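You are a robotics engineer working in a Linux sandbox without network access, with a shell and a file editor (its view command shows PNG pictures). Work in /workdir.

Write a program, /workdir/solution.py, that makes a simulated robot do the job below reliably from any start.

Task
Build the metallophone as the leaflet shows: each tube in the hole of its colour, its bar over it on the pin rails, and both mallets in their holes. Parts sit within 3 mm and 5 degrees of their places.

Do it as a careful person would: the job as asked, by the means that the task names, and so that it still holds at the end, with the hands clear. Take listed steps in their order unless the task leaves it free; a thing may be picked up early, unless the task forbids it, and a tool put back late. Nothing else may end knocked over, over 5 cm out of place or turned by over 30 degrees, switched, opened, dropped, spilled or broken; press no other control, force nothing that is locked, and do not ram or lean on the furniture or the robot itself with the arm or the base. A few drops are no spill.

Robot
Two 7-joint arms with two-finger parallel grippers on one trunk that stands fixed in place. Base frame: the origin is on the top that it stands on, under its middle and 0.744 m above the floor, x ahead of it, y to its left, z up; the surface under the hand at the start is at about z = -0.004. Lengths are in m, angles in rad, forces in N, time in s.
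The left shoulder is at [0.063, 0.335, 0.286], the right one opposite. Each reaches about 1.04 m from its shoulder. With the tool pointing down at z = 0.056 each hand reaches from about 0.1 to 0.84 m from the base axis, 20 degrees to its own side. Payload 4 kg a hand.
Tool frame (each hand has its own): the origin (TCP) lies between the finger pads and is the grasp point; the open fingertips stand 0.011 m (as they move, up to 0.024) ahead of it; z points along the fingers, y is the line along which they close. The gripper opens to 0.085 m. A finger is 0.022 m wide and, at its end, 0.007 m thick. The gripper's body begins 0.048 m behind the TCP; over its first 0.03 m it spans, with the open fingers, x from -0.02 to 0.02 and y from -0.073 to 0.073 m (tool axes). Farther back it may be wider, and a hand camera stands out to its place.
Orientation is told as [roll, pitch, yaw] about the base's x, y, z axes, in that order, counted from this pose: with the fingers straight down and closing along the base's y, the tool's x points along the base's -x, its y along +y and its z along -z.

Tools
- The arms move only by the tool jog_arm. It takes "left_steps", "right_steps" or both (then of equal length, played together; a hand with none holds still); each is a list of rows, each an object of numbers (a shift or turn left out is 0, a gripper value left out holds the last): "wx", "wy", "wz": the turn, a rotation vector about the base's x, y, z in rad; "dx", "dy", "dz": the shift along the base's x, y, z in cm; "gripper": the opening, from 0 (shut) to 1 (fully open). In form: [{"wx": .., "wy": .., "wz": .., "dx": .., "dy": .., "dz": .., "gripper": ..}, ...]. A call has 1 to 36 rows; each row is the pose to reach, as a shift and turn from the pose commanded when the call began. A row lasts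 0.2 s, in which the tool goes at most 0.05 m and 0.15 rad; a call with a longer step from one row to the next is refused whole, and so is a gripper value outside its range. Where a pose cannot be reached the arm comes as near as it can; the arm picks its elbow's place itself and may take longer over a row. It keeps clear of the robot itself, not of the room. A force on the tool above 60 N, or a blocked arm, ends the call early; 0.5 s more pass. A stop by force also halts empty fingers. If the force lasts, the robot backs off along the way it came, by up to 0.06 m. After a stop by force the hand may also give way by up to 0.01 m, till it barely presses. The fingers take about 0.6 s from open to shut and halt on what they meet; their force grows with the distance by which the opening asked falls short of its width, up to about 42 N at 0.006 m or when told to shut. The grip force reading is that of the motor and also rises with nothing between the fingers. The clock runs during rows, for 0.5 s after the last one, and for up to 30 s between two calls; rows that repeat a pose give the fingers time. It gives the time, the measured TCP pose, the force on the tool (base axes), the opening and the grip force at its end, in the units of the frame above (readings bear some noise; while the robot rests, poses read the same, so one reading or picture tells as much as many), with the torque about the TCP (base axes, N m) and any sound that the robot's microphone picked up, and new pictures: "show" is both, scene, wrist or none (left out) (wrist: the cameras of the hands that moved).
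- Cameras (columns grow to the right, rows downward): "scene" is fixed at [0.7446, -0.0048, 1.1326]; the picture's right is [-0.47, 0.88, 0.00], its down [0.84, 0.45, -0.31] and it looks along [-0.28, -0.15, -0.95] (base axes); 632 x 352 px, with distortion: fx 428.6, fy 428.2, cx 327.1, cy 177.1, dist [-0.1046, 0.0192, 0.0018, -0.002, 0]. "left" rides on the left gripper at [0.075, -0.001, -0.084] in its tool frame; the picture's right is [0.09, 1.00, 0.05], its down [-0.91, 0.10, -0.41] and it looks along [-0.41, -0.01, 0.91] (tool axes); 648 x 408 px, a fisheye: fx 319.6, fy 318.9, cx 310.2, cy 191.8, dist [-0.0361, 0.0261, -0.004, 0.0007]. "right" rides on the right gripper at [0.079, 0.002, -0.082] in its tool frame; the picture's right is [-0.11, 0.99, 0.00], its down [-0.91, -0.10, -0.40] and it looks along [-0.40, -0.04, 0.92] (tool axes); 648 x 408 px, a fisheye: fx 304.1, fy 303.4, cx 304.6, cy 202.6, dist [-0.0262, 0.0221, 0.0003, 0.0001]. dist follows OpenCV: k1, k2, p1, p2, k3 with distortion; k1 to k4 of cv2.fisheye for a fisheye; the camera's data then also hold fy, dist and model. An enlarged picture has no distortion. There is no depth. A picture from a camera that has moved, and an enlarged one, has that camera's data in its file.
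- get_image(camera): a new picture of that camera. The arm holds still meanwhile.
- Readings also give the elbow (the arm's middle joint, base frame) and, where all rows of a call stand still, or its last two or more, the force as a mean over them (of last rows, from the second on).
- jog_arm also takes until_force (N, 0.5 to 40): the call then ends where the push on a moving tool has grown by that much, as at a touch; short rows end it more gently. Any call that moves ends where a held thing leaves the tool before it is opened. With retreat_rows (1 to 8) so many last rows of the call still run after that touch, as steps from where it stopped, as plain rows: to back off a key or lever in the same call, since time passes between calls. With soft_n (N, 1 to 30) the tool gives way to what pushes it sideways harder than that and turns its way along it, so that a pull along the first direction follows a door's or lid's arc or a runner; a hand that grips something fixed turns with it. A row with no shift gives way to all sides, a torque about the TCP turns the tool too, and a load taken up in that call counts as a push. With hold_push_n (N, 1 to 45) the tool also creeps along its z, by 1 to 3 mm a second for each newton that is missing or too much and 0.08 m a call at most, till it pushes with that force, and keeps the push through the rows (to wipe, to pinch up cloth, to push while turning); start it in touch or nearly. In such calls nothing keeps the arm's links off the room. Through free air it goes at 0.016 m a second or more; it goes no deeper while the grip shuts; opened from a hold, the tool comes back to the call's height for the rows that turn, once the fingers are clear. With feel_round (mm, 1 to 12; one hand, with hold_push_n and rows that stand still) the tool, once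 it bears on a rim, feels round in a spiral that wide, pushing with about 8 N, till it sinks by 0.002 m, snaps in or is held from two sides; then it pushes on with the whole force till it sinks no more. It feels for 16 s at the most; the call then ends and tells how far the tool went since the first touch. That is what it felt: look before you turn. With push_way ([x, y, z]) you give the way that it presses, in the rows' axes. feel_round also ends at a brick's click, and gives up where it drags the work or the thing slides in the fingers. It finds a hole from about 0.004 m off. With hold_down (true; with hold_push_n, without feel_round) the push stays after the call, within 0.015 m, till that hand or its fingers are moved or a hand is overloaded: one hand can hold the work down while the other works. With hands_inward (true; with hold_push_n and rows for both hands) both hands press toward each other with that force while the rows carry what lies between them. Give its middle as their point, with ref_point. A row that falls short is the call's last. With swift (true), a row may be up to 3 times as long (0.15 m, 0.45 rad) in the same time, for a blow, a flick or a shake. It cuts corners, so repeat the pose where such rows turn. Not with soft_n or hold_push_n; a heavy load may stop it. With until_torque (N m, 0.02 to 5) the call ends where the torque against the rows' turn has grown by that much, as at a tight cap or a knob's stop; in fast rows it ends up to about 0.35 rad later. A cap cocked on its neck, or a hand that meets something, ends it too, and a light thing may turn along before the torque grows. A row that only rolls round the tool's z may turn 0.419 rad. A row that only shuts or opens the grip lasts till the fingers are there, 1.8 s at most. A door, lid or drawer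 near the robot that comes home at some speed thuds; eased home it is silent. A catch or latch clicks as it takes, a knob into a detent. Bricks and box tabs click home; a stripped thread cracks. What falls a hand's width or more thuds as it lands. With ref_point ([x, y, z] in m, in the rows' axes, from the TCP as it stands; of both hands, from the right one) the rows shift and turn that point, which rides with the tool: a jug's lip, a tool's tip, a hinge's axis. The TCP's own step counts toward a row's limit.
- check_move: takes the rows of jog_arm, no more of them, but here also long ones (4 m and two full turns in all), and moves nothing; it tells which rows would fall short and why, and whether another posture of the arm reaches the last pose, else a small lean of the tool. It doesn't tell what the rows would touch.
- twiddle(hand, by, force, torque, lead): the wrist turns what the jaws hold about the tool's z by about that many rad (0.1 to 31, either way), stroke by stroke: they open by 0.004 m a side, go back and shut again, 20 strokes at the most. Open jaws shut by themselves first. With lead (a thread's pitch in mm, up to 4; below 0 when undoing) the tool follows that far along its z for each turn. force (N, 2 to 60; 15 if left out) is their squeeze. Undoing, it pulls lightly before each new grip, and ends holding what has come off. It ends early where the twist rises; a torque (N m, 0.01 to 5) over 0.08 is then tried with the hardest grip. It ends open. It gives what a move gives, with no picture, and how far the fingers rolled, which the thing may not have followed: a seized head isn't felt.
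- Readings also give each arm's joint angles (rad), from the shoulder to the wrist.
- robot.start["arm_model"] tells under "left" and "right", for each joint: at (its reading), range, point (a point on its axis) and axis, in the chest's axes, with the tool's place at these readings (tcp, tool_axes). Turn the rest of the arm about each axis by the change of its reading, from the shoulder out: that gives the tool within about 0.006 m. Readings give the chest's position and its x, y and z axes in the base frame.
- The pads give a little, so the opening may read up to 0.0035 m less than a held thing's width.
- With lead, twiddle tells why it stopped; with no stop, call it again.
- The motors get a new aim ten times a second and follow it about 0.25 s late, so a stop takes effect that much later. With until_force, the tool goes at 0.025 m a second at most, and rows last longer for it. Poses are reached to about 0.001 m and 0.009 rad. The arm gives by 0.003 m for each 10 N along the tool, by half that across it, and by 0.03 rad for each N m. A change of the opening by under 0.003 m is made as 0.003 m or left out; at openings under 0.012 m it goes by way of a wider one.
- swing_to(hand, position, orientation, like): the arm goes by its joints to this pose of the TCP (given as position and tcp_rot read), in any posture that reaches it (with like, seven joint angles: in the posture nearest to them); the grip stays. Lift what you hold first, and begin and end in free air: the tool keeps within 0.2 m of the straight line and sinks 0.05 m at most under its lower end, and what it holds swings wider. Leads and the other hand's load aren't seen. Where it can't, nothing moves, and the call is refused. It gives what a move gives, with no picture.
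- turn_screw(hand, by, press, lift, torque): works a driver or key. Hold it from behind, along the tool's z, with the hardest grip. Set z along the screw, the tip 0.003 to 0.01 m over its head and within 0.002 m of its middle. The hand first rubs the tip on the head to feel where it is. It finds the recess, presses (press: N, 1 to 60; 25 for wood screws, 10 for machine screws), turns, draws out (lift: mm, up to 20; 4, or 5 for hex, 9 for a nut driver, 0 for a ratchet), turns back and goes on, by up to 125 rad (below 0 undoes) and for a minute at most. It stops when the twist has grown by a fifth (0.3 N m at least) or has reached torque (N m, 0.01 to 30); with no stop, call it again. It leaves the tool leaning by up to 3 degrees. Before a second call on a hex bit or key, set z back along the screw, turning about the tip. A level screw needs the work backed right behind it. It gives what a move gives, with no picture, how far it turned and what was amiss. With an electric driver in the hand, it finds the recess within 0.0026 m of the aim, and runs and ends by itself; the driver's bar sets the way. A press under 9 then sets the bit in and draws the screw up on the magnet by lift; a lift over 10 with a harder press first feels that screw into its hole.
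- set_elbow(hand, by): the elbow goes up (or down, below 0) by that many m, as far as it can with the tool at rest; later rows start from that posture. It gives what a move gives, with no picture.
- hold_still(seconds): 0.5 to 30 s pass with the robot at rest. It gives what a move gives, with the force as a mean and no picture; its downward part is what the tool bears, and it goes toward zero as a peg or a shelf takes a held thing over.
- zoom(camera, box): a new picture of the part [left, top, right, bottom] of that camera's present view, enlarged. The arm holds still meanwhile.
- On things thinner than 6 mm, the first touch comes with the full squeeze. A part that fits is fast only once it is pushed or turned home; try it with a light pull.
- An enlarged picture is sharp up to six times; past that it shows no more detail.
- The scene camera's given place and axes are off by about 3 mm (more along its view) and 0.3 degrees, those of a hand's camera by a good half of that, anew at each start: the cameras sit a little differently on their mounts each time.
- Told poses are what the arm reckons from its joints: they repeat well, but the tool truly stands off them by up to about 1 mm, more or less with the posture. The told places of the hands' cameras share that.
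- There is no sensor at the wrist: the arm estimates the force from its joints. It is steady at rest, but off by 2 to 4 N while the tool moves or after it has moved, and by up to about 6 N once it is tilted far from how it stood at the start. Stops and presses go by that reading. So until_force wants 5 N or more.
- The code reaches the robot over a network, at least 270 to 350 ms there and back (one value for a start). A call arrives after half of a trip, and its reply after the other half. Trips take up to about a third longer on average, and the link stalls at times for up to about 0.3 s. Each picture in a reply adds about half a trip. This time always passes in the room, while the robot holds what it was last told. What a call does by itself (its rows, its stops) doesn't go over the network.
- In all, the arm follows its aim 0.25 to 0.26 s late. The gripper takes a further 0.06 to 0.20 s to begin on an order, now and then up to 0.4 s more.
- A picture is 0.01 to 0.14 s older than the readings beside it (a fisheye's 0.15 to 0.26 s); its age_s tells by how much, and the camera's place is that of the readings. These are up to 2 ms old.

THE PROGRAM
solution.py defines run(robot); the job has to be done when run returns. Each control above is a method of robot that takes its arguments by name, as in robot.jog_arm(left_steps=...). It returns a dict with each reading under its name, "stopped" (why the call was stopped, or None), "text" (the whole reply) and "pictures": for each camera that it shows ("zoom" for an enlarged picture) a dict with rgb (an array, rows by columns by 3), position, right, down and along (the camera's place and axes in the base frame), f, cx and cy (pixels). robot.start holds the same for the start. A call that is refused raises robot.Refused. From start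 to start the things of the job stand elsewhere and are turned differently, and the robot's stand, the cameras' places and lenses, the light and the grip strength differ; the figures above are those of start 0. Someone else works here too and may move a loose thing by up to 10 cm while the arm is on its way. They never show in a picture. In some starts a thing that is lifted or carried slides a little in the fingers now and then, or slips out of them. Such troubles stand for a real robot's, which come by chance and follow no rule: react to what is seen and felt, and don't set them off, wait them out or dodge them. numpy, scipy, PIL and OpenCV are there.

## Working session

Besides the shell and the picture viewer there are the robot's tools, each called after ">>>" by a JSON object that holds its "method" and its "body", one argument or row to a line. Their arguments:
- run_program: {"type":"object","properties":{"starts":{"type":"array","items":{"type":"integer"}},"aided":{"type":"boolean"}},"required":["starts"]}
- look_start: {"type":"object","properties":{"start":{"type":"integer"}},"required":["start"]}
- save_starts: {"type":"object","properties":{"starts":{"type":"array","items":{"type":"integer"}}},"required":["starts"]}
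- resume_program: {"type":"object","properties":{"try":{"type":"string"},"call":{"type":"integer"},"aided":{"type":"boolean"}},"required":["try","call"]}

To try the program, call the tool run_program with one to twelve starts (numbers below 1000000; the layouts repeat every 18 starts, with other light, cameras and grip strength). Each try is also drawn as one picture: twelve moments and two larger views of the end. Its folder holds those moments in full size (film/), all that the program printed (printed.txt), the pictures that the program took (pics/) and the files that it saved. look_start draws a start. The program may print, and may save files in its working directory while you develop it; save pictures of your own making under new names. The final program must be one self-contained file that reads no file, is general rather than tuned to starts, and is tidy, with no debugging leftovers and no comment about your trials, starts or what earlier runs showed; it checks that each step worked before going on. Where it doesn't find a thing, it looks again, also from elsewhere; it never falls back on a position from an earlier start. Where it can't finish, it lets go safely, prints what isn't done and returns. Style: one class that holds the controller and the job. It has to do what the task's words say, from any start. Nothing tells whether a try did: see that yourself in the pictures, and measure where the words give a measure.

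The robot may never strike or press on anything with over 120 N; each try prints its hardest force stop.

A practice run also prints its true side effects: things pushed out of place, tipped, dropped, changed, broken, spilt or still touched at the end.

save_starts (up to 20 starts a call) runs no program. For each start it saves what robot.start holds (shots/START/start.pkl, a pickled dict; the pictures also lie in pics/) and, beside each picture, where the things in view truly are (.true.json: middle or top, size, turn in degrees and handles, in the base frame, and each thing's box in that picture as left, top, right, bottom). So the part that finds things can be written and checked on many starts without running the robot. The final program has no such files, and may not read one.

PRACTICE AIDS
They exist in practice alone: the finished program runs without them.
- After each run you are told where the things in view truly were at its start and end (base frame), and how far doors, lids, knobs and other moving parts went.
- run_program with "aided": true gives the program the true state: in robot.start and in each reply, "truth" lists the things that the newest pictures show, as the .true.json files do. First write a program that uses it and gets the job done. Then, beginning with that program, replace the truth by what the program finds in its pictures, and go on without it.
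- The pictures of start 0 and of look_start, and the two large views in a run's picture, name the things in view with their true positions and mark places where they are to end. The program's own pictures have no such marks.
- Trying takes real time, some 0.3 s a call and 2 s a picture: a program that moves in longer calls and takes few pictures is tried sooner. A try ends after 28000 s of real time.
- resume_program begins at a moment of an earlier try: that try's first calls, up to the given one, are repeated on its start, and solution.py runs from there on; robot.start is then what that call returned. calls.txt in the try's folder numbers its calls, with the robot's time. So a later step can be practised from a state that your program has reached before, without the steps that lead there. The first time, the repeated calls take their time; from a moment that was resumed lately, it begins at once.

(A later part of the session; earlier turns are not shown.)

```bash
cd /workdir && ls && ls src dev && wc -l src/*.py && cat dev/mk.sh && cat src/a_head.py src/b_geometry.py
```

```text
__pycache__
dev
pics
runs
shots
solution.py
src
start0
v
dev:
cal0.pkl
cal11.pkl
cal13.pkl
cal17.pkl
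cal2.pkl
cal3.pkl
cal4.pkl
cal7.pkl
cal8.pkl
cal9.pkl
cols.pkl
ed.py
jl.py
lib0.py
mk.sh
ov.py
probe_base.py
rec.py
sh.py
sol.py
sum.sh
t1.py
t10.py
t11.py
t12.py
t13.py
t14.py
t15.py
t16.py
t17.py
t2.py
t3.py
t4.py
t5.py
t6.py
t7.py
t8.py
t9.py
u.py
world0.pkl
world11.pkl
world13.pkl
world17.pkl
world2.pkl
world3.pkl
world4.pkl
world7.pkl
world8.pkl
world9.pkl
x0.pkl

src:
a_head.py
b_geometry.py
c_shapes.py
d_vision.py
e_search.py
f_arms.py
g_survey.py
h_plan.py
i_work.py
z_tail.py
   55 src/a_head.py
  162 src/b_geometry.py
  156 src/c_shapes.py
  166 src/d_vision.py
  138 src/e_search.py
  269 src/f_arms.py
  232 src/g_survey.py
  110 src/h_plan.py
  287 src/i_work.py
    4 src/z_tail.py
 1579 total
#!/bin/bash
# mk.sh [final]: put the sources together into solution.py
cd /workdir
if [ "$1" = final ]; then cat src/*.py | grep -v '#DEV' > solution.py
else cat src/*.py dev/rec.py > solution.py; fi
cat src/*.py > dev/sol.py
python3 -m py_compile solution.py && wc -l solution.py
"""Build the metallophone in the leaflet's order: tubes, pin rails, bars, mallets.

Every thing is a small model of convex solids. The same models serve to find it in pictures,
to measure it to a fraction of a millimetre, and to keep the hands clear of it.
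Lengths are in metres, angles in radians, and poses are 4 x 4 matrices.
"""
from functools import lru_cache
from heapq import heappop, heappush
from itertools import groupby, product
from types import SimpleNamespace as Record

import cv2
import numpy as np
from numpy.linalg import inv, norm
from scipy.ndimage import gaussian_filter1d
from scipy.optimize import least_squares, linear_sum_assignment
from scipy.spatial import ConvexHull
from scipy.spatial.transform import Rotation

HANDS = ("left", "right")
UP = np.array([0.0, 0.0, 1.0])
FINGERS_DOWN = np.diag([-1.0, 1.0, -1.0])
FULL_OPENING = 0.085
ROW_SHIFT, ROW_TURN, ROWS_A_CALL = 0.045, 0.14, 36
STRETCH = (0.262, 0.727)        # usable distances from shoulder to wrist
BEND = 2.0                      # usable bend of the wrist
BERTH = 0.39                    # distance that a travelling tool keeps from its shoulder
OVERHEAD = 0.36                 # a tool this high clears all that stands on the table
HOVER = 0.04                    # height over its grip from which a part is measured
TOUCH = 14.0                    # newtons at which a careful move stops
EDGE_CONTRAST = 14.0            # grey levels of an edge that counts half
MOUNT_ERRORS = ([[0.005], [0.005]], [[0.002], [0.003]])     # shift and turn: fixed camera, hand's camera
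LEVEL = np.diag([0.003, 0.003, 0.0005, 0.001, 0.001, 0.03])     # how a thing that rests level may be off
STEADY = np.diag([0.0015, 0.0015, 0.001, 0.002, 0.002, 0.005])
ASKEW = np.diag([0.003, 0.003, 0.003, 0.03, 0.03, 0.03])
IN_HAND = np.diag([0.003, 0.0015, 0.003, 0.02, 0.04, 0.02])
CELL = 0.002                    # grid on which things are searched for

# The kit at its nominal size, from the lowest note to the highest; its true size is measured.
COLOURS = {"red": (160, 62, 56), "orange": (190, 105, 58), "yellow": (192, 155, 58), "green": (82, 125, 76),
           "teal": (75, 125, 128), "blue": (68, 83, 145), "purple": (115, 80, 140), "pink": (190, 122, 143)}
LETTERS = "CDEFGABC"
FELT, RUBBER = (105, 42, 45), (62, 55, 52)
TUBE_LENGTHS = 0.082 * 2 ** (-np.array([0, 2, 4, 5, 7, 9, 11, 12]) / 12)
HOLE_PITCH = 0.037
HOLES_X = (np.arange(8) - 3.5) * HOLE_PITCH
DOWELS = np.array([[-0.156, 0.0497], [0.156, 0.03265]])
PINS_Y = np.interp(HOLES_X, *DOWELS.T)
MALLET_HOLE = (0.1733, 0.06215)
FRAME_HEIGHT, FOOT_HEIGHT, DOWEL_HEIGHT, COLLAR_HEIGHT = 0.1004, 0.008, 0.0139, 0.0102
RAIL_HEIGHT, FELT_HEIGHT, PIN_HEIGHT = 0.0165, 0.002, 0.0143
BAR_WIDTH, BAR_HEIGHT, RACK_HEIGHT = 0.028, 0.0061, 0.012
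HEAD_RADII, SHAFT_LENGTH = (0.0122, 0.0141), 0.1957


# ---------------------------------------------------------------- poses and solids

def place(position=(0, 0, 0), turn=(0, 0, 0)):
    """A 4 x 4 pose from a position and a rotation vector."""
    pose = np.eye(4)
    pose[:3, :3] = cv2.Rodrigues(np.array(turn, float))[0]
    pose[:3, 3] = position
    return pose


def carry(pose, points):
    return points @ pose[:3, :3].T + pose[:3, 3]


def nudge(pose, shift=(0, 0, 0), turn=(0, 0, 0)):
    """The pose shifted, and turned about its own origin, in the outer axes."""
    out = place(turn=turn) @ pose
    out[:3, 3] = pose[:3, 3] + shift
    return out


def gap(start, end):
    """The shift and the turn that nudge one pose into another."""
    return end[:3, 3] - start[:3, 3], Rotation.from_matrix(end[:3, :3] @ start[:3, :3].T).as_rotvec()


def unit(vectors):
    return vectors / (norm(vectors, axis=-1, keepdims=True) + 1e-12)


def bearing(vectors):
    return np.arctan2(vectors[..., 1], vectors[..., 0])


def side_of(hypotenuse, other_side):
    return np.sqrt(max(hypotenuse ** 2 - other_side ** 2, 0))


def lattice(*axes):
    return np.stack(np.meshgrid(*axes, indexing="ij"), -1).reshape(-1, len(axes)).astype(float)


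def spread(reach, step):
    count = int(round(reach / step))
    return np.arange(-count, count + 1) * step


def circle(radius, centre=(0, 0, 0), corners=32):
    angles = np.arange(corners) * 2 * np.pi / corners
    return np.c_[np.cos(angles), np.sin(angles), 0 * angles] * radius + centre


def rectangle(half_x, half_y, centre=(0, 0, 0)):
    return np.array([[1, 1, 0], [-1, 1, 0], [-1, -1, 0], [1, -1, 0]]) * [half_x, half_y, 0] + centre


def along_loop(loop, spacing):
    """Evenly spaced points on a closed polygon, and its direction at each."""
    sides = np.roll(loop, -1, 0) - loop
    ends = np.r_[0, np.cumsum(norm(sides, axis=1))]
    count = max(int(ends[-1] / spacing), 16)
    stations = (np.arange(count) + 0.37) * ends[-1] / count
    side = np.searchsorted(ends, stations, "right") - 1
    ways = unit(sides[side])
    return loop[side] + ways * (stations - ends[side])[:, None], ways


def solid(points):
    """The convex hull of some points."""
    planes = np.unique(ConvexHull(points).equations.round(7), axis=0)
    return Record(points=points, planes=planes, low=points.min(0), high=points.max(0))


def block(half_x, half_y, bottom, top, at=(0, 0)):
    return solid(np.vstack([rectangle(half_x, half_y, (*at, z)) for z in (bottom, top)]))


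def lathe(profile, at=(0, 0), corners=32):
    """An upright convex solid of revolution, from (radius, height) pairs."""
    return solid(np.vstack([circle(radius, (*at, z), corners) for radius, z in profile]))


def clearance(centres, radii, bodies, enough=0.03):
    """How far each sphere is from the bodies, which are (solids, pose) pairs."""
    radii = np.broadcast_to(radii, centres.shape[:-1])
    room = np.full(radii.shape, enough)
    for solids, pose in bodies:
        corners = carry(pose, np.vstack([one.points for one in solids]))
        outside = np.maximum(corners.min(0) - centres, centres - corners.max(0))
        near = outside.max(-1) < radii + enough
        local = carry(inv(pose), centres[near])
        for one in solids if len(local) else ():
            distance = (local @ one.planes[:, :3].T + one.planes[:, 3]).max(1)
            to_box = norm(local - local.clip(one.low, one.high), axis=1)
            distance = np.where(to_box > 0, np.maximum(distance, to_box), distance)
            room[near] = np.minimum(room[near], distance - radii[near])
    return room


def hidden(points, eye, bodies, skin=0.0):
    """Which points lie behind the bodies, grown by a skin, when seen from the eye."""
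    behind = np.zeros(len(points), bool)
    for solids, pose in bodies:
        start = carry(inv(pose), eye)
        rays = carry(inv(pose), points) - start
        ways = unit(rays)
        for one in solids:
            middle = (one.low + one.high) / 2 - start
            bound = norm(one.high - one.low) / 2 + abs(skin)
            near = np.flatnonzero((middle @ middle - (ways @ middle) ** 2 < bound ** 2) & ~behind)
            rate = rays[near] @ one.planes[:, :3].T + 1e-12
            meet = -(one.planes[:, :3] @ start + one.planes[:, 3] - skin) / rate
            enter = np.where(rate < 0, meet, 0).max(1, initial=0)
            behind[near] = enter < np.where(rate > 0, meet, 1).min(1, initial=1)
    return behind


def silhouette(one, eye):
    """The corners of a solid that make its outline for the eye."""
    normal = one.planes[np.argmax(one.planes @ np.r_[eye, 1]), :3]
    first = unit(np.cross(normal, np.eye(3)[np.argmin(abs(normal))]))
    rays = one.points - eye
    flat = rays @ np.c_[first, np.cross(normal, first)] / (rays @ normal)[:, None]
    flat = (flat - flat.mean(0)).astype(np.float32)
    return one.points[cv2.convexHull(flat, returnPoints=False)[:, 0]]


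def thinned(path, shift, turn):
    """Drop poses from a path as far as the steps that remain stay this short."""
    kept = [path[0]]
    for pose, after in zip(path[1:], path[2:]):
        if any(norm(change) >= most for change, most in zip(gap(kept[-1], after), (shift, turn))):
            kept.append(pose)
        elif unit(pose[:3, 3] - kept[-1][:3, 3]) @ (leg := after[:3, 3] - pose[:3, 3]) < 0.9 * norm(leg) - 0.001:
            kept.append(pose)
    return kept[1:] + [path[-1]]


def in_axes(pose, changes):
    """Rows of shifts and turns, given in the axes of a pose, in the outer axes."""
    return changes @ np.kron(np.eye(2), pose[:3, :3].T)


def cheapest_first(options, surcharge):
    """Yield (cost, option) pairs by rising cost; the slow surcharge is only worked out for those in question."""
    queue = sorted((cost, index, False) for index, (cost, _) in enumerate(options) if cost < np.inf)
    while queue:
        cost, index, complete = heappop(queue)
        if complete:
            yield cost, options[index][1]
        elif (cost := cost + surcharge(options[index][1])) < np.inf:
            heappush(queue, (cost, index, True))


def cheapest(ranked):
    return next((option for _, option in ranked), None)


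def first_item(items):
    return items[0]
```

```bash
cd /workdir && cat src/c_shapes.py src/d_vision.py
```

```text
# ---------------------------------------------------------------- the things

def make_shape(size, drawn, marks=(), undrawn=(), paint=(), tips=(), level=0.0, width=0.0, entry=0.0):
    """A thing's model, scaled to its size.

    drawn: solids whose outline shows; marks: further visible loops; paint: points that bear its colour;
    level: height of the face that shows from above; width: what the fingers span;
    tips: points that must meet the hole or the pins; entry: how far above its seat they first do.
    """
    drawn, undrawn = ([solid(one.points * size) for one in solids] for solids in (drawn, undrawn))
    return Record(drawn=drawn, solids=drawn + undrawn, marks=[loop * size for loop in marks],
                  paint=np.reshape(paint, (-1, 3)) * size, tips=np.reshape(tips, (-1, 3)) * size,
                  level=level * size, width=width * size, entry=entry * size, drop=min(entry * size - 0.004, 0.012))


def frame_shape(size):
    """Origin in the middle of the top face, x towards the high notes, y towards the back."""
    dowel = [(0.00383, 0), (0.00383, DOWEL_HEIGHT - 0.002), (0.0026, DOWEL_HEIGHT)]
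    dowels = [lathe(dowel, (x, y * side), 16) for x, y in DOWELS for side in (1, -1)]
    rings = [circle(radius, (x, 0, 0)) for x in HOLES_X for radius in (0.0172, 0.0129)]
    holes = [circle(0.0041, (MALLET_HOLE[0], MALLET_HOLE[1] * side, 0)) for side in (1, -1)]
    legs = [block(half_x, half_y, -FRAME_HEIGHT, top, (x * side, 0)) for side in (1, -1)
            for x, half_x, half_y, top in ((0.146, 0.007, 0.072, -0.012), (0.158, 0.023, 0.083, FOOT_HEIGHT - FRAME_HEIGHT))]
    return make_shape(size, [block(0.1853, 0.0777, -0.012, 0)] + dowels, rings + holes, legs,
                      paint=[circle(0.0152, (x, 0, 0)) for x in HOLES_X])


def tube_shape(size, note):
    """Origin in the middle of the collar."""
    top = COLLAR_HEIGHT / 2
    foot = top - TUBE_LENGTHS[note]
    collar = lathe([(0.0143, top), (0.0148, top - 0.0005), (0.0148, -top)])
    pipe = lathe([(0.01185, -top), (0.01185, foot + 0.0033), (0.0104, foot)])
    paint = [circle(0.0126, (0, 0, top), 24), circle(0.0149, corners=12),
             *(circle(0.012, (0, 0, foot * share), 12) for share in (0.35, 0.6))]
    return make_shape(size, [collar, pipe], [circle(0.0106, (0, 0, top))], paint=np.vstack(paint),
                      tips=(0, 0, foot), level=top, width=0.0295, entry=-top - foot)


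def rail_shape(size):
    """Origin in the middle of the wood, x along it."""
    half, top = norm(DOWELS[1] - DOWELS[0]) / 2, RAIL_HEIGHT / 2
    felt = top + FELT_HEIGHT
    pin = [(0.0023, felt), (0.0023, felt + PIN_HEIGHT - 0.002), (0.0013, felt + PIN_HEIGHT)]
    solids = [block(half + 0.0118, 0.0078, -top, top), block(half - 0.0102, 0.0059, top, felt)]
    solids += [lathe(pin, (x * half / DOWELS[1, 0], 0), 12) for x in HOLES_X]
    return make_shape(size, solids, [circle(0.00445, (x, 0, top)) for x in (-half, half)],
                      paint=lattice((HOLES_X[1:, None] - [0.014, 0.023]).ravel(), [-0.002, 0.002], [felt]),
                      tips=[(-half, 0, -top), (half, 0, -top)], level=top, width=0.0156, entry=DOWEL_HEIGHT)


def bar_shape(size, note):
    """Origin in its middle, x along it towards the top of its letter."""
    hole, top = PINS_Y[note], BAR_HEIGHT / 2
    stations = np.outer([-1, 1], [0.014, hole / 2 + 0.004, hole - 0.008, hole + 0.01, hole * 1.6]).ravel()
    return make_shape(size, [block(hole / 0.554, BAR_WIDTH / 2, -top, top)],
                      [circle(0.0032, (x, 0, z)) for x in (-hole, hole) for z in (-top, top)],
                      paint=lattice(stations, [-0.008, 0, 0.008], [-top, top]),
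                      tips=[(-hole, 0, -top), (hole, 0, -top)], level=top, width=BAR_WIDTH, entry=PIN_HEIGHT)


def mallet_shape(size):
    """Origin in the middle of the head, with the shaft hanging down. Shank and stub are its lower half and its end."""
    head = lathe([np.multiply(HEAD_RADII, (np.sin(a), np.cos(a))) for a in np.linspace(0.15, 3, 12)], corners=20)
    shaft, *ends = (lathe([(0.0035, top), (0.0035, 0.001 - SHAFT_LENGTH), (0.0026, -SHAFT_LENGTH)], corners=16)
                    for top in (-HEAD_RADII[1], -SHAFT_LENGTH / 2, 0.015 - SHAFT_LENGTH))
    shape = make_shape(size, [head, shaft], paint=head.points[::5], tips=(0, 0, -SHAFT_LENGTH),
                       width=2 * HEAD_RADII[0], entry=FRAME_HEIGHT - FOOT_HEIGHT)
    shape.shank, shape.stub = (make_shape(size, [end], undrawn=[head, shaft]) for end in ends)
    shape.end, shape.radius = UP * (0.001 - SHAFT_LENGTH) * size, 0.0035 * size
    return shape


def leaflet_shape(size):
    """Origin on the table, under the middle of its lower edge; it leans back towards y."""
    slope = place((0, 0, 0.002), (np.pi / 3, 0, 0))
    board = solid(carry(slope, block(0.21, 0.1485, -0.003, 0, (0, 0.1485)).points))
    return make_shape(size, [board], undrawn=[solid(np.vstack([board.points, board.points * [1, 1, 0]]) * [0.8, 1, 1])])


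def make_parts(size):
    """The loose parts in the leaflet's order.

    seats: where on the frame it may go; laid_out and rests: its pose over the table at first and after a fall;
    bite: how far past its origin the fingertips go; skin: points that span it.
    """
    def part(name, shape, colour, seats, height, rests, bite, letter=""):
        kind, corners = name.split()[-1], np.vstack([one.points for one in shape.solids])
        spans = zip(corners.min(0), corners.max(0))
        return Record(name=name, kind=kind, round=kind in ("tube", "mallet"), shape=shape, colour=colour, bite=bite,
                      skin=lattice(*(np.linspace(low, high, int((high - low) / 0.015) + 2) for low, high in spans)),
                      seats=[place(np.multiply(at, size), UP * yaw) for *at, yaw in seats],
                      laid_out=place(UP * height * size), rests=[place(UP * z * size, (roll, 0, 0)) for z, roll in rests],
                      letter=letter, pose=None, score=0.0, seated=False, searches=0)

    slant = bearing(DOWELS[1] - DOWELS[0])
    on_dowels = [(0, DOWELS[:, 1].mean() * side, RAIL_HEIGHT / 2, slant * side) for side in (1, -1)]
    in_holes = [(MALLET_HOLE[0], MALLET_HOLE[1] * side, SHAFT_LENGTH + FOOT_HEIGHT - FRAME_HEIGHT, 0) for side in (1, -1)]
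    on_felt = RAIL_HEIGHT + FELT_HEIGHT + BAR_HEIGHT / 2
    tubes, bars, rails, mallets = [], [], [], []
    for note, (name, colour) in enumerate(COLOURS.items()):
        height, slope = TUBE_LENGTHS[note] - COLLAR_HEIGHT / 2, 0.003 / (TUBE_LENGTHS[note] - 0.0135)
        tubes.append(part(f"{name} tube", tube_shape(size, note), colour, [(HOLES_X[note], 0, COLLAR_HEIGHT / 2, 0)],
                          height, [(height, 0), (0.015, np.pi / 2 - slope)], 0.007))
        bars.append(part(f"{name} bar", bar_shape(size, note), colour, [(HOLES_X[note], 0, on_felt, np.pi / 2)],
                         RACK_HEIGHT + BAR_HEIGHT / 2, [(BAR_HEIGHT / 2, 0)], 0.004, LETTERS[note]))
    for name in ("first", "second"):
        rails.append(part(f"{name} rail", rail_shape(size), FELT, on_dowels,
                          RAIL_HEIGHT / 2, [(RAIL_HEIGHT / 2, 0), (0.0078, np.pi / 2)], 0.004))
        mallets.append(part(f"{name} mallet", mallet_shape(size), RUBBER, in_holes,
                            SHAFT_LENGTH, [(HEAD_RADII[0], np.pi / 2 - 0.045)], 0.009))
    return tubes + rails + bars + mallets


def finger_length(opening):
    """How far the fingertips stand ahead of the tool's origin; they swing on an arc."""
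    return 0.0572 * np.sqrt(1 - (opening / 0.1144 - 0.092) ** 2) - 0.0324


@lru_cache
def gripper_spheres(opening):
    """Gripper, camera and wrist as rows of x, y, z and radius in the tool's frame."""
    half, tip = opening / 2, finger_length(opening)
    rows = [(x, half + 0.0036, tip - back, 0.0036)
            for x in np.linspace(-0.0074, 0.0074, 4) for back in np.arange(0.0036, 0.036, 0.005)]
    rows += [(0, half + 0.008, tip - back, 0.0065) for back in np.arange(0.012, 0.042, 0.007)]
    links = [(0.011, (half + 0.011, tip - 0.044), (0.013, -0.075)), (0.006, (0.062, tip - 0.096), (0.04, -0.085)),
             (0.006, (half + 0.028, tip - 0.05), (0.062, tip - 0.096))]
    rows += [(x * side, *at, 0.008) for x, *ends in links for side in (1, -1) for at in np.linspace(*ends, 5)]
    rows += [(0, half + 0.018, tip - 0.047, 0.009), (0, 0.012, -0.062, 0.015), (0, 0.026, -0.082, 0.016),
             (-0.042, 0.004, -0.096, 0.016), (0.066, 0.011, -0.155, 0.016), (0.066, 0.032, -0.155, 0.016)]
    rows += [(x, -y, z, radius) for x, y, z, radius in rows]
    rows += [(*at, 0.012) for at in circle(0.027, (0, 0, -0.113), 10)]
    rows += [(0, 0, -back, 0.04) for back in np.arange(0.135, 0.3, 0.03)]
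    return np.array(rows + [(0.082, 0, -0.1, 0.021), (0.055, 0, -0.118, 0.01)])


def hand_room(tools, opening, bodies, load=()):
    """The free room round the hand, and round some points that ride with it, at each pose."""
    tools = np.array(tools)
    spheres = np.vstack([gripper_spheres(opening), np.pad(np.reshape(load, (-1, 3)), ((0, 0), (0, 1)))])
    centres = spheres[:, :3] @ tools[:, :3, :3].transpose(0, 2, 1) + tools[:, None, :3, 3]
    return clearance(centres, spheres[:, 3], bodies).min(1)


def tool_pose(position, angles):
    """The tool's pose from a position and roll, pitch and yaw as the robot tells them."""
    pose = place(position)
    pose[:3, :3] = Rotation.from_euler("xyz", angles).as_matrix() @ FINGERS_DOWN
    return pose


def tool_angles(pose):
    return Rotation.from_matrix(pose[:3, :3] @ FINGERS_DOWN).as_euler("xyz")


# ---------------------------------------------------------------- pictures

def make_view(picture, camera):
    """A picture with its lens and its pose; mask is false where it shows nothing of the room."""
    pose = place(picture["position"])
    axes = np.c_[picture["right"], picture["down"], picture["along"]]
    pose[:3, :3] = Rotation.from_matrix(axes).as_matrix()
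    rgb = np.asarray(picture["rgb"], np.float32)
    void = cv2.morphologyEx((rgb.max(2) < 1).astype(np.uint8), cv2.MORPH_OPEN, np.ones((5, 5)))
    labels = cv2.connectedComponents(np.pad(void, 1, constant_values=1))[1]
    mask = cv2.erode((labels != labels[0, 0]).astype(np.uint8), np.ones((11, 11)))[1:-1, 1:-1].copy()
    gain = 110 / max(float(np.percentile(rgb.mean(2), 75)), 25)
    return Record(camera=camera, rgb=rgb * gain, gain=gain, mask=mask,
                  told=pose, pose=pose, fisheye=picture.get("model") == "fisheye",
                  focal=np.array([picture["f"], picture.get("fy", picture["f"])]),
                  middle=np.array([picture["cx"], picture["cy"]]) - 0.5,
                  dist=np.r_[picture.get("dist", []), np.zeros(5)], fields={})


def project(view, points):
    """Pixel places of points; those far outside the lens's field get a place off the picture."""
    x, y, z = np.moveaxis((points - view.pose[:3, 3]) @ view.pose[:3, :3], -1, 0)
    k, off_axis = view.dist, np.hypot(x, y) + 1e-9
    if view.fisheye:
        angle = np.arctan2(off_axis, z)
        square, valid = angle * angle, angle < 1.25
        gain = angle * (1 + square * (k[0] + square * (k[1] + square * (k[2] + square * k[3])))) / off_axis
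        u, v = x * gain, y * gain
    else:
        valid = z > 0.7 * off_axis
        x, y = x / np.where(valid, z, 1), y / np.where(valid, z, 1)
        square = x * x + y * y
        gain = 1 + square * (k[0] + square * (k[1] + square * k[4]))
        u = x * gain + 2 * k[2] * x * y + k[3] * (square + 2 * x * x)
        v = y * gain + 2 * k[3] * x * y + k[2] * (square + 2 * y * y)
    return np.where(valid[..., None], np.stack([u, v], -1) * view.focal + view.middle, -999.0)


def sample(image, pixels, how=cv2.INTER_LINEAR):
    """The image at the given places; zero outside of it."""
    flat = pixels.reshape(-1, 2).astype(np.float32)
    rows = np.pad(flat, ((0, 1024 - len(flat) % 1024), (0, 0))).reshape(-1, 1024, 2)
    values = cv2.remap(image, rows, None, how).reshape(-1, *image.shape[2:])
    return values[:len(flat)].reshape(pixels.shape[:-1] + image.shape[2:])


def in_sight(view, points):
    return sample(view.mask, project(view, points), cv2.INTER_NEAREST) > 0


def edge_field(rgb, blur):
    """Edge directions as vectors of the doubled angle; their length nears 1 at a clear edge."""
    smooth = cv2.GaussianBlur(rgb, (0, 0), blur) * (2.5 * np.hypot(blur, 0.8))
    across, down = (cv2.Scharr(smooth, -1, *order, scale=1 / 32) for order in ((1, 0), (0, 1)))
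    xx, yy, xy = (np.einsum("ijk,ijk->ij", a, b) for a, b in ((across, across), (down, down), (across, down)))
    return np.dstack([xx - yy, 2 * xy]) / (xx + yy + EDGE_CONTRAST ** 2)[..., None]


def field_of(view, blur):
    blur = 2 ** (round(2 * np.log2(max(blur, 0.7))) / 2)
    if blur not in view.fields:
        view.fields[blur] = edge_field(view.rgb, blur).astype(np.float32)
    return view.fields[blur]


def doubled(ways):
    """What edge_field holds on edges that run along these unit vectors."""
    return np.stack([ways[..., 1] ** 2 - ways[..., 0] ** 2, -2 * ways[..., 0] * ways[..., 1]], -1)


def outline(view, shape, pose, others, spacing):
    """Points of a shape's edges that the view should show, and their directions, in its own frame."""
    eye = view.pose[:3, 3]
    loops = [silhouette(one, carry(inv(pose), eye)) for one in shape.drawn] + shape.marks
    points, ways = map(np.vstack, zip(*(along_loop(loop, spacing) for loop in loops)))
    keep = np.flatnonzero(in_sight(view, carry(pose, points)))
    keep = keep[~hidden(carry(pose, points[keep]), eye, [(shape.solids, pose)], -0.00005)]
    keep = keep[~hidden(carry(pose, points[keep]), eye, others, 0.0007)]
    return points[keep], ways[keep]


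def agreement(views, shape, poses, others=(), slack=0.0, spacing=0.002):
    """For each of some like poses, how well the shape's edges show (0 to 1), give or take the slack."""
    poses = np.array(poses)
    middle = poses[len(poses) // 2]
    total, count = np.zeros(len(poses)), 0
    for view in views:
        points, ways = outline(view, shape, middle, others, spacing)
        if len(points) < 8:
            continue
        field = field_of(view, slack * view.focal[0] / norm(middle[:3, 3] - view.pose[:3, 3]))
        for first in range(0, len(poses), 500):
            some = poses[first:first + 500]
            here, ahead = (project(view, at @ some[:, :3, :3].transpose(0, 2, 1) + some[:, None, :3, 3])
                           for at in (points, points + 1e-4 * ways))
            total[first:first + 500] += (sample(field, here) * doubled(unit(ahead - here))).sum((1, 2))
        count += len(points)
    return total / max(count, 16)


def nearest_edges(view, points, ways, reach):
    """Search across each expected edge. Gives the pixel found, the normal, metres a pixel and a weight."""
    pixels = project(view, points)
    runs = unit(project(view, points + 1e-4 * ways) - pixels)
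    normals = runs[:, ::-1] * [1, -1]
    size = norm(points - view.pose[:3, 3], axis=1) / view.focal[0]
    span = np.maximum(reach / size, 1.5)
    steps = spread(span.max() + 3, 0.5)
    lines = pixels[:, None] + steps[:, None] * normals[:, None]
    profile = sum(sample(view.rgb, lines + side * runs[:, None]) for side in (-1.2, 0, 1.2)) / 3
    slope = 7 * norm(gaussian_filter1d(profile, 1.8, axis=1, order=1, mode="nearest"), axis=2)
    slope *= sample(view.mask, lines, cv2.INTER_NEAREST)
    before, here, after = slope[:, :-2], slope[:, 1:-1], slope[:, 2:]
    offset = abs(steps[1:-1]) / span[:, None]
    merit = here / np.hypot(here, 4 * EDGE_CONTRAST) * (1 - 0.5 * offset ** 2)
    merit *= (here >= before) & (here > after) & (before * after > 0) & (offset <= 1)
    best = np.arange(len(points)), merit.argmax(1)
    fine = 0.25 * (after - before)[best] / ((2 * here - before - after)[best] + 1e-6)
    found = pixels + (steps[1:-1][best[1]] + fine.clip(-0.5, 0.5))[:, None] * normals
    weight = here[best] ** 2 / (here[best] ** 2 + EDGE_CONTRAST ** 2) * (merit[best] > 0)
    return found, normals, size, weight


def fit(views, shape, pose, freedom, others=(), reach=0.002, spacing=0.001):
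    """Pull a shape onto the edges in the pictures.

    Each row of freedom is a shift and a turn by which the pose may well be wrong.
    """
    def posed(amounts):
        change = amounts @ freedom
        return nudge(pose, change[:3], change[3:])

    def misses(amounts):
        trial = posed(amounts)
        return np.concatenate([((project(view, carry(trial, points)) - found) * normals).sum(1)
                               for view, points, found, normals, _, _ in matches])

    amounts = np.zeros(len(freedom))
    for share in (1, 0.7, 0.45, 0.3, 0.2):
        matches, now = [], posed(amounts)
        for view in views:
            points, ways = outline(view, shape, now, others, spacing)
            if len(points) >= 8:
                edges = nearest_edges(view, carry(now, points), ways @ now[:3, :3].T, reach * share)
                matches.append((view, points, *edges))
        if not matches:
            break
        sizes, weights = (np.concatenate([match[at] for match in matches]) for at in (4, 5))
        usual = np.maximum(0.35 * reach * share / sizes, 0.5)
        for _ in range(4):
            miss = misses(amounts)
            slopes = np.stack([misses(amounts + 0.01 * step) - miss for step in np.eye(len(amounts))], 1) / 0.01
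            pull = slopes.T * weights / (usual ** 2 + miss ** 2) * min(1, 25 / len(miss))
            amounts -= np.linalg.solve(pull @ slopes + np.eye(len(amounts)), pull @ miss + amounts)
    return posed(amounts)


def mask_out(view, spheres):
    rays = unit(spheres[:, :3] - view.pose[:3, 3])
    first = unit(np.cross(rays, view.pose[:3, 0]))
    discs = circle(1, corners=12)[:, :2] @ np.stack([first, np.cross(rays, first)], 1)
    for rim in project(view, spheres[:, None, :3] + discs * spheres[:, None, 3:]):
        if rim.min() > -999:
            cv2.fillConvexPoly(view.mask, rim.round().astype(np.int32), 0)
```

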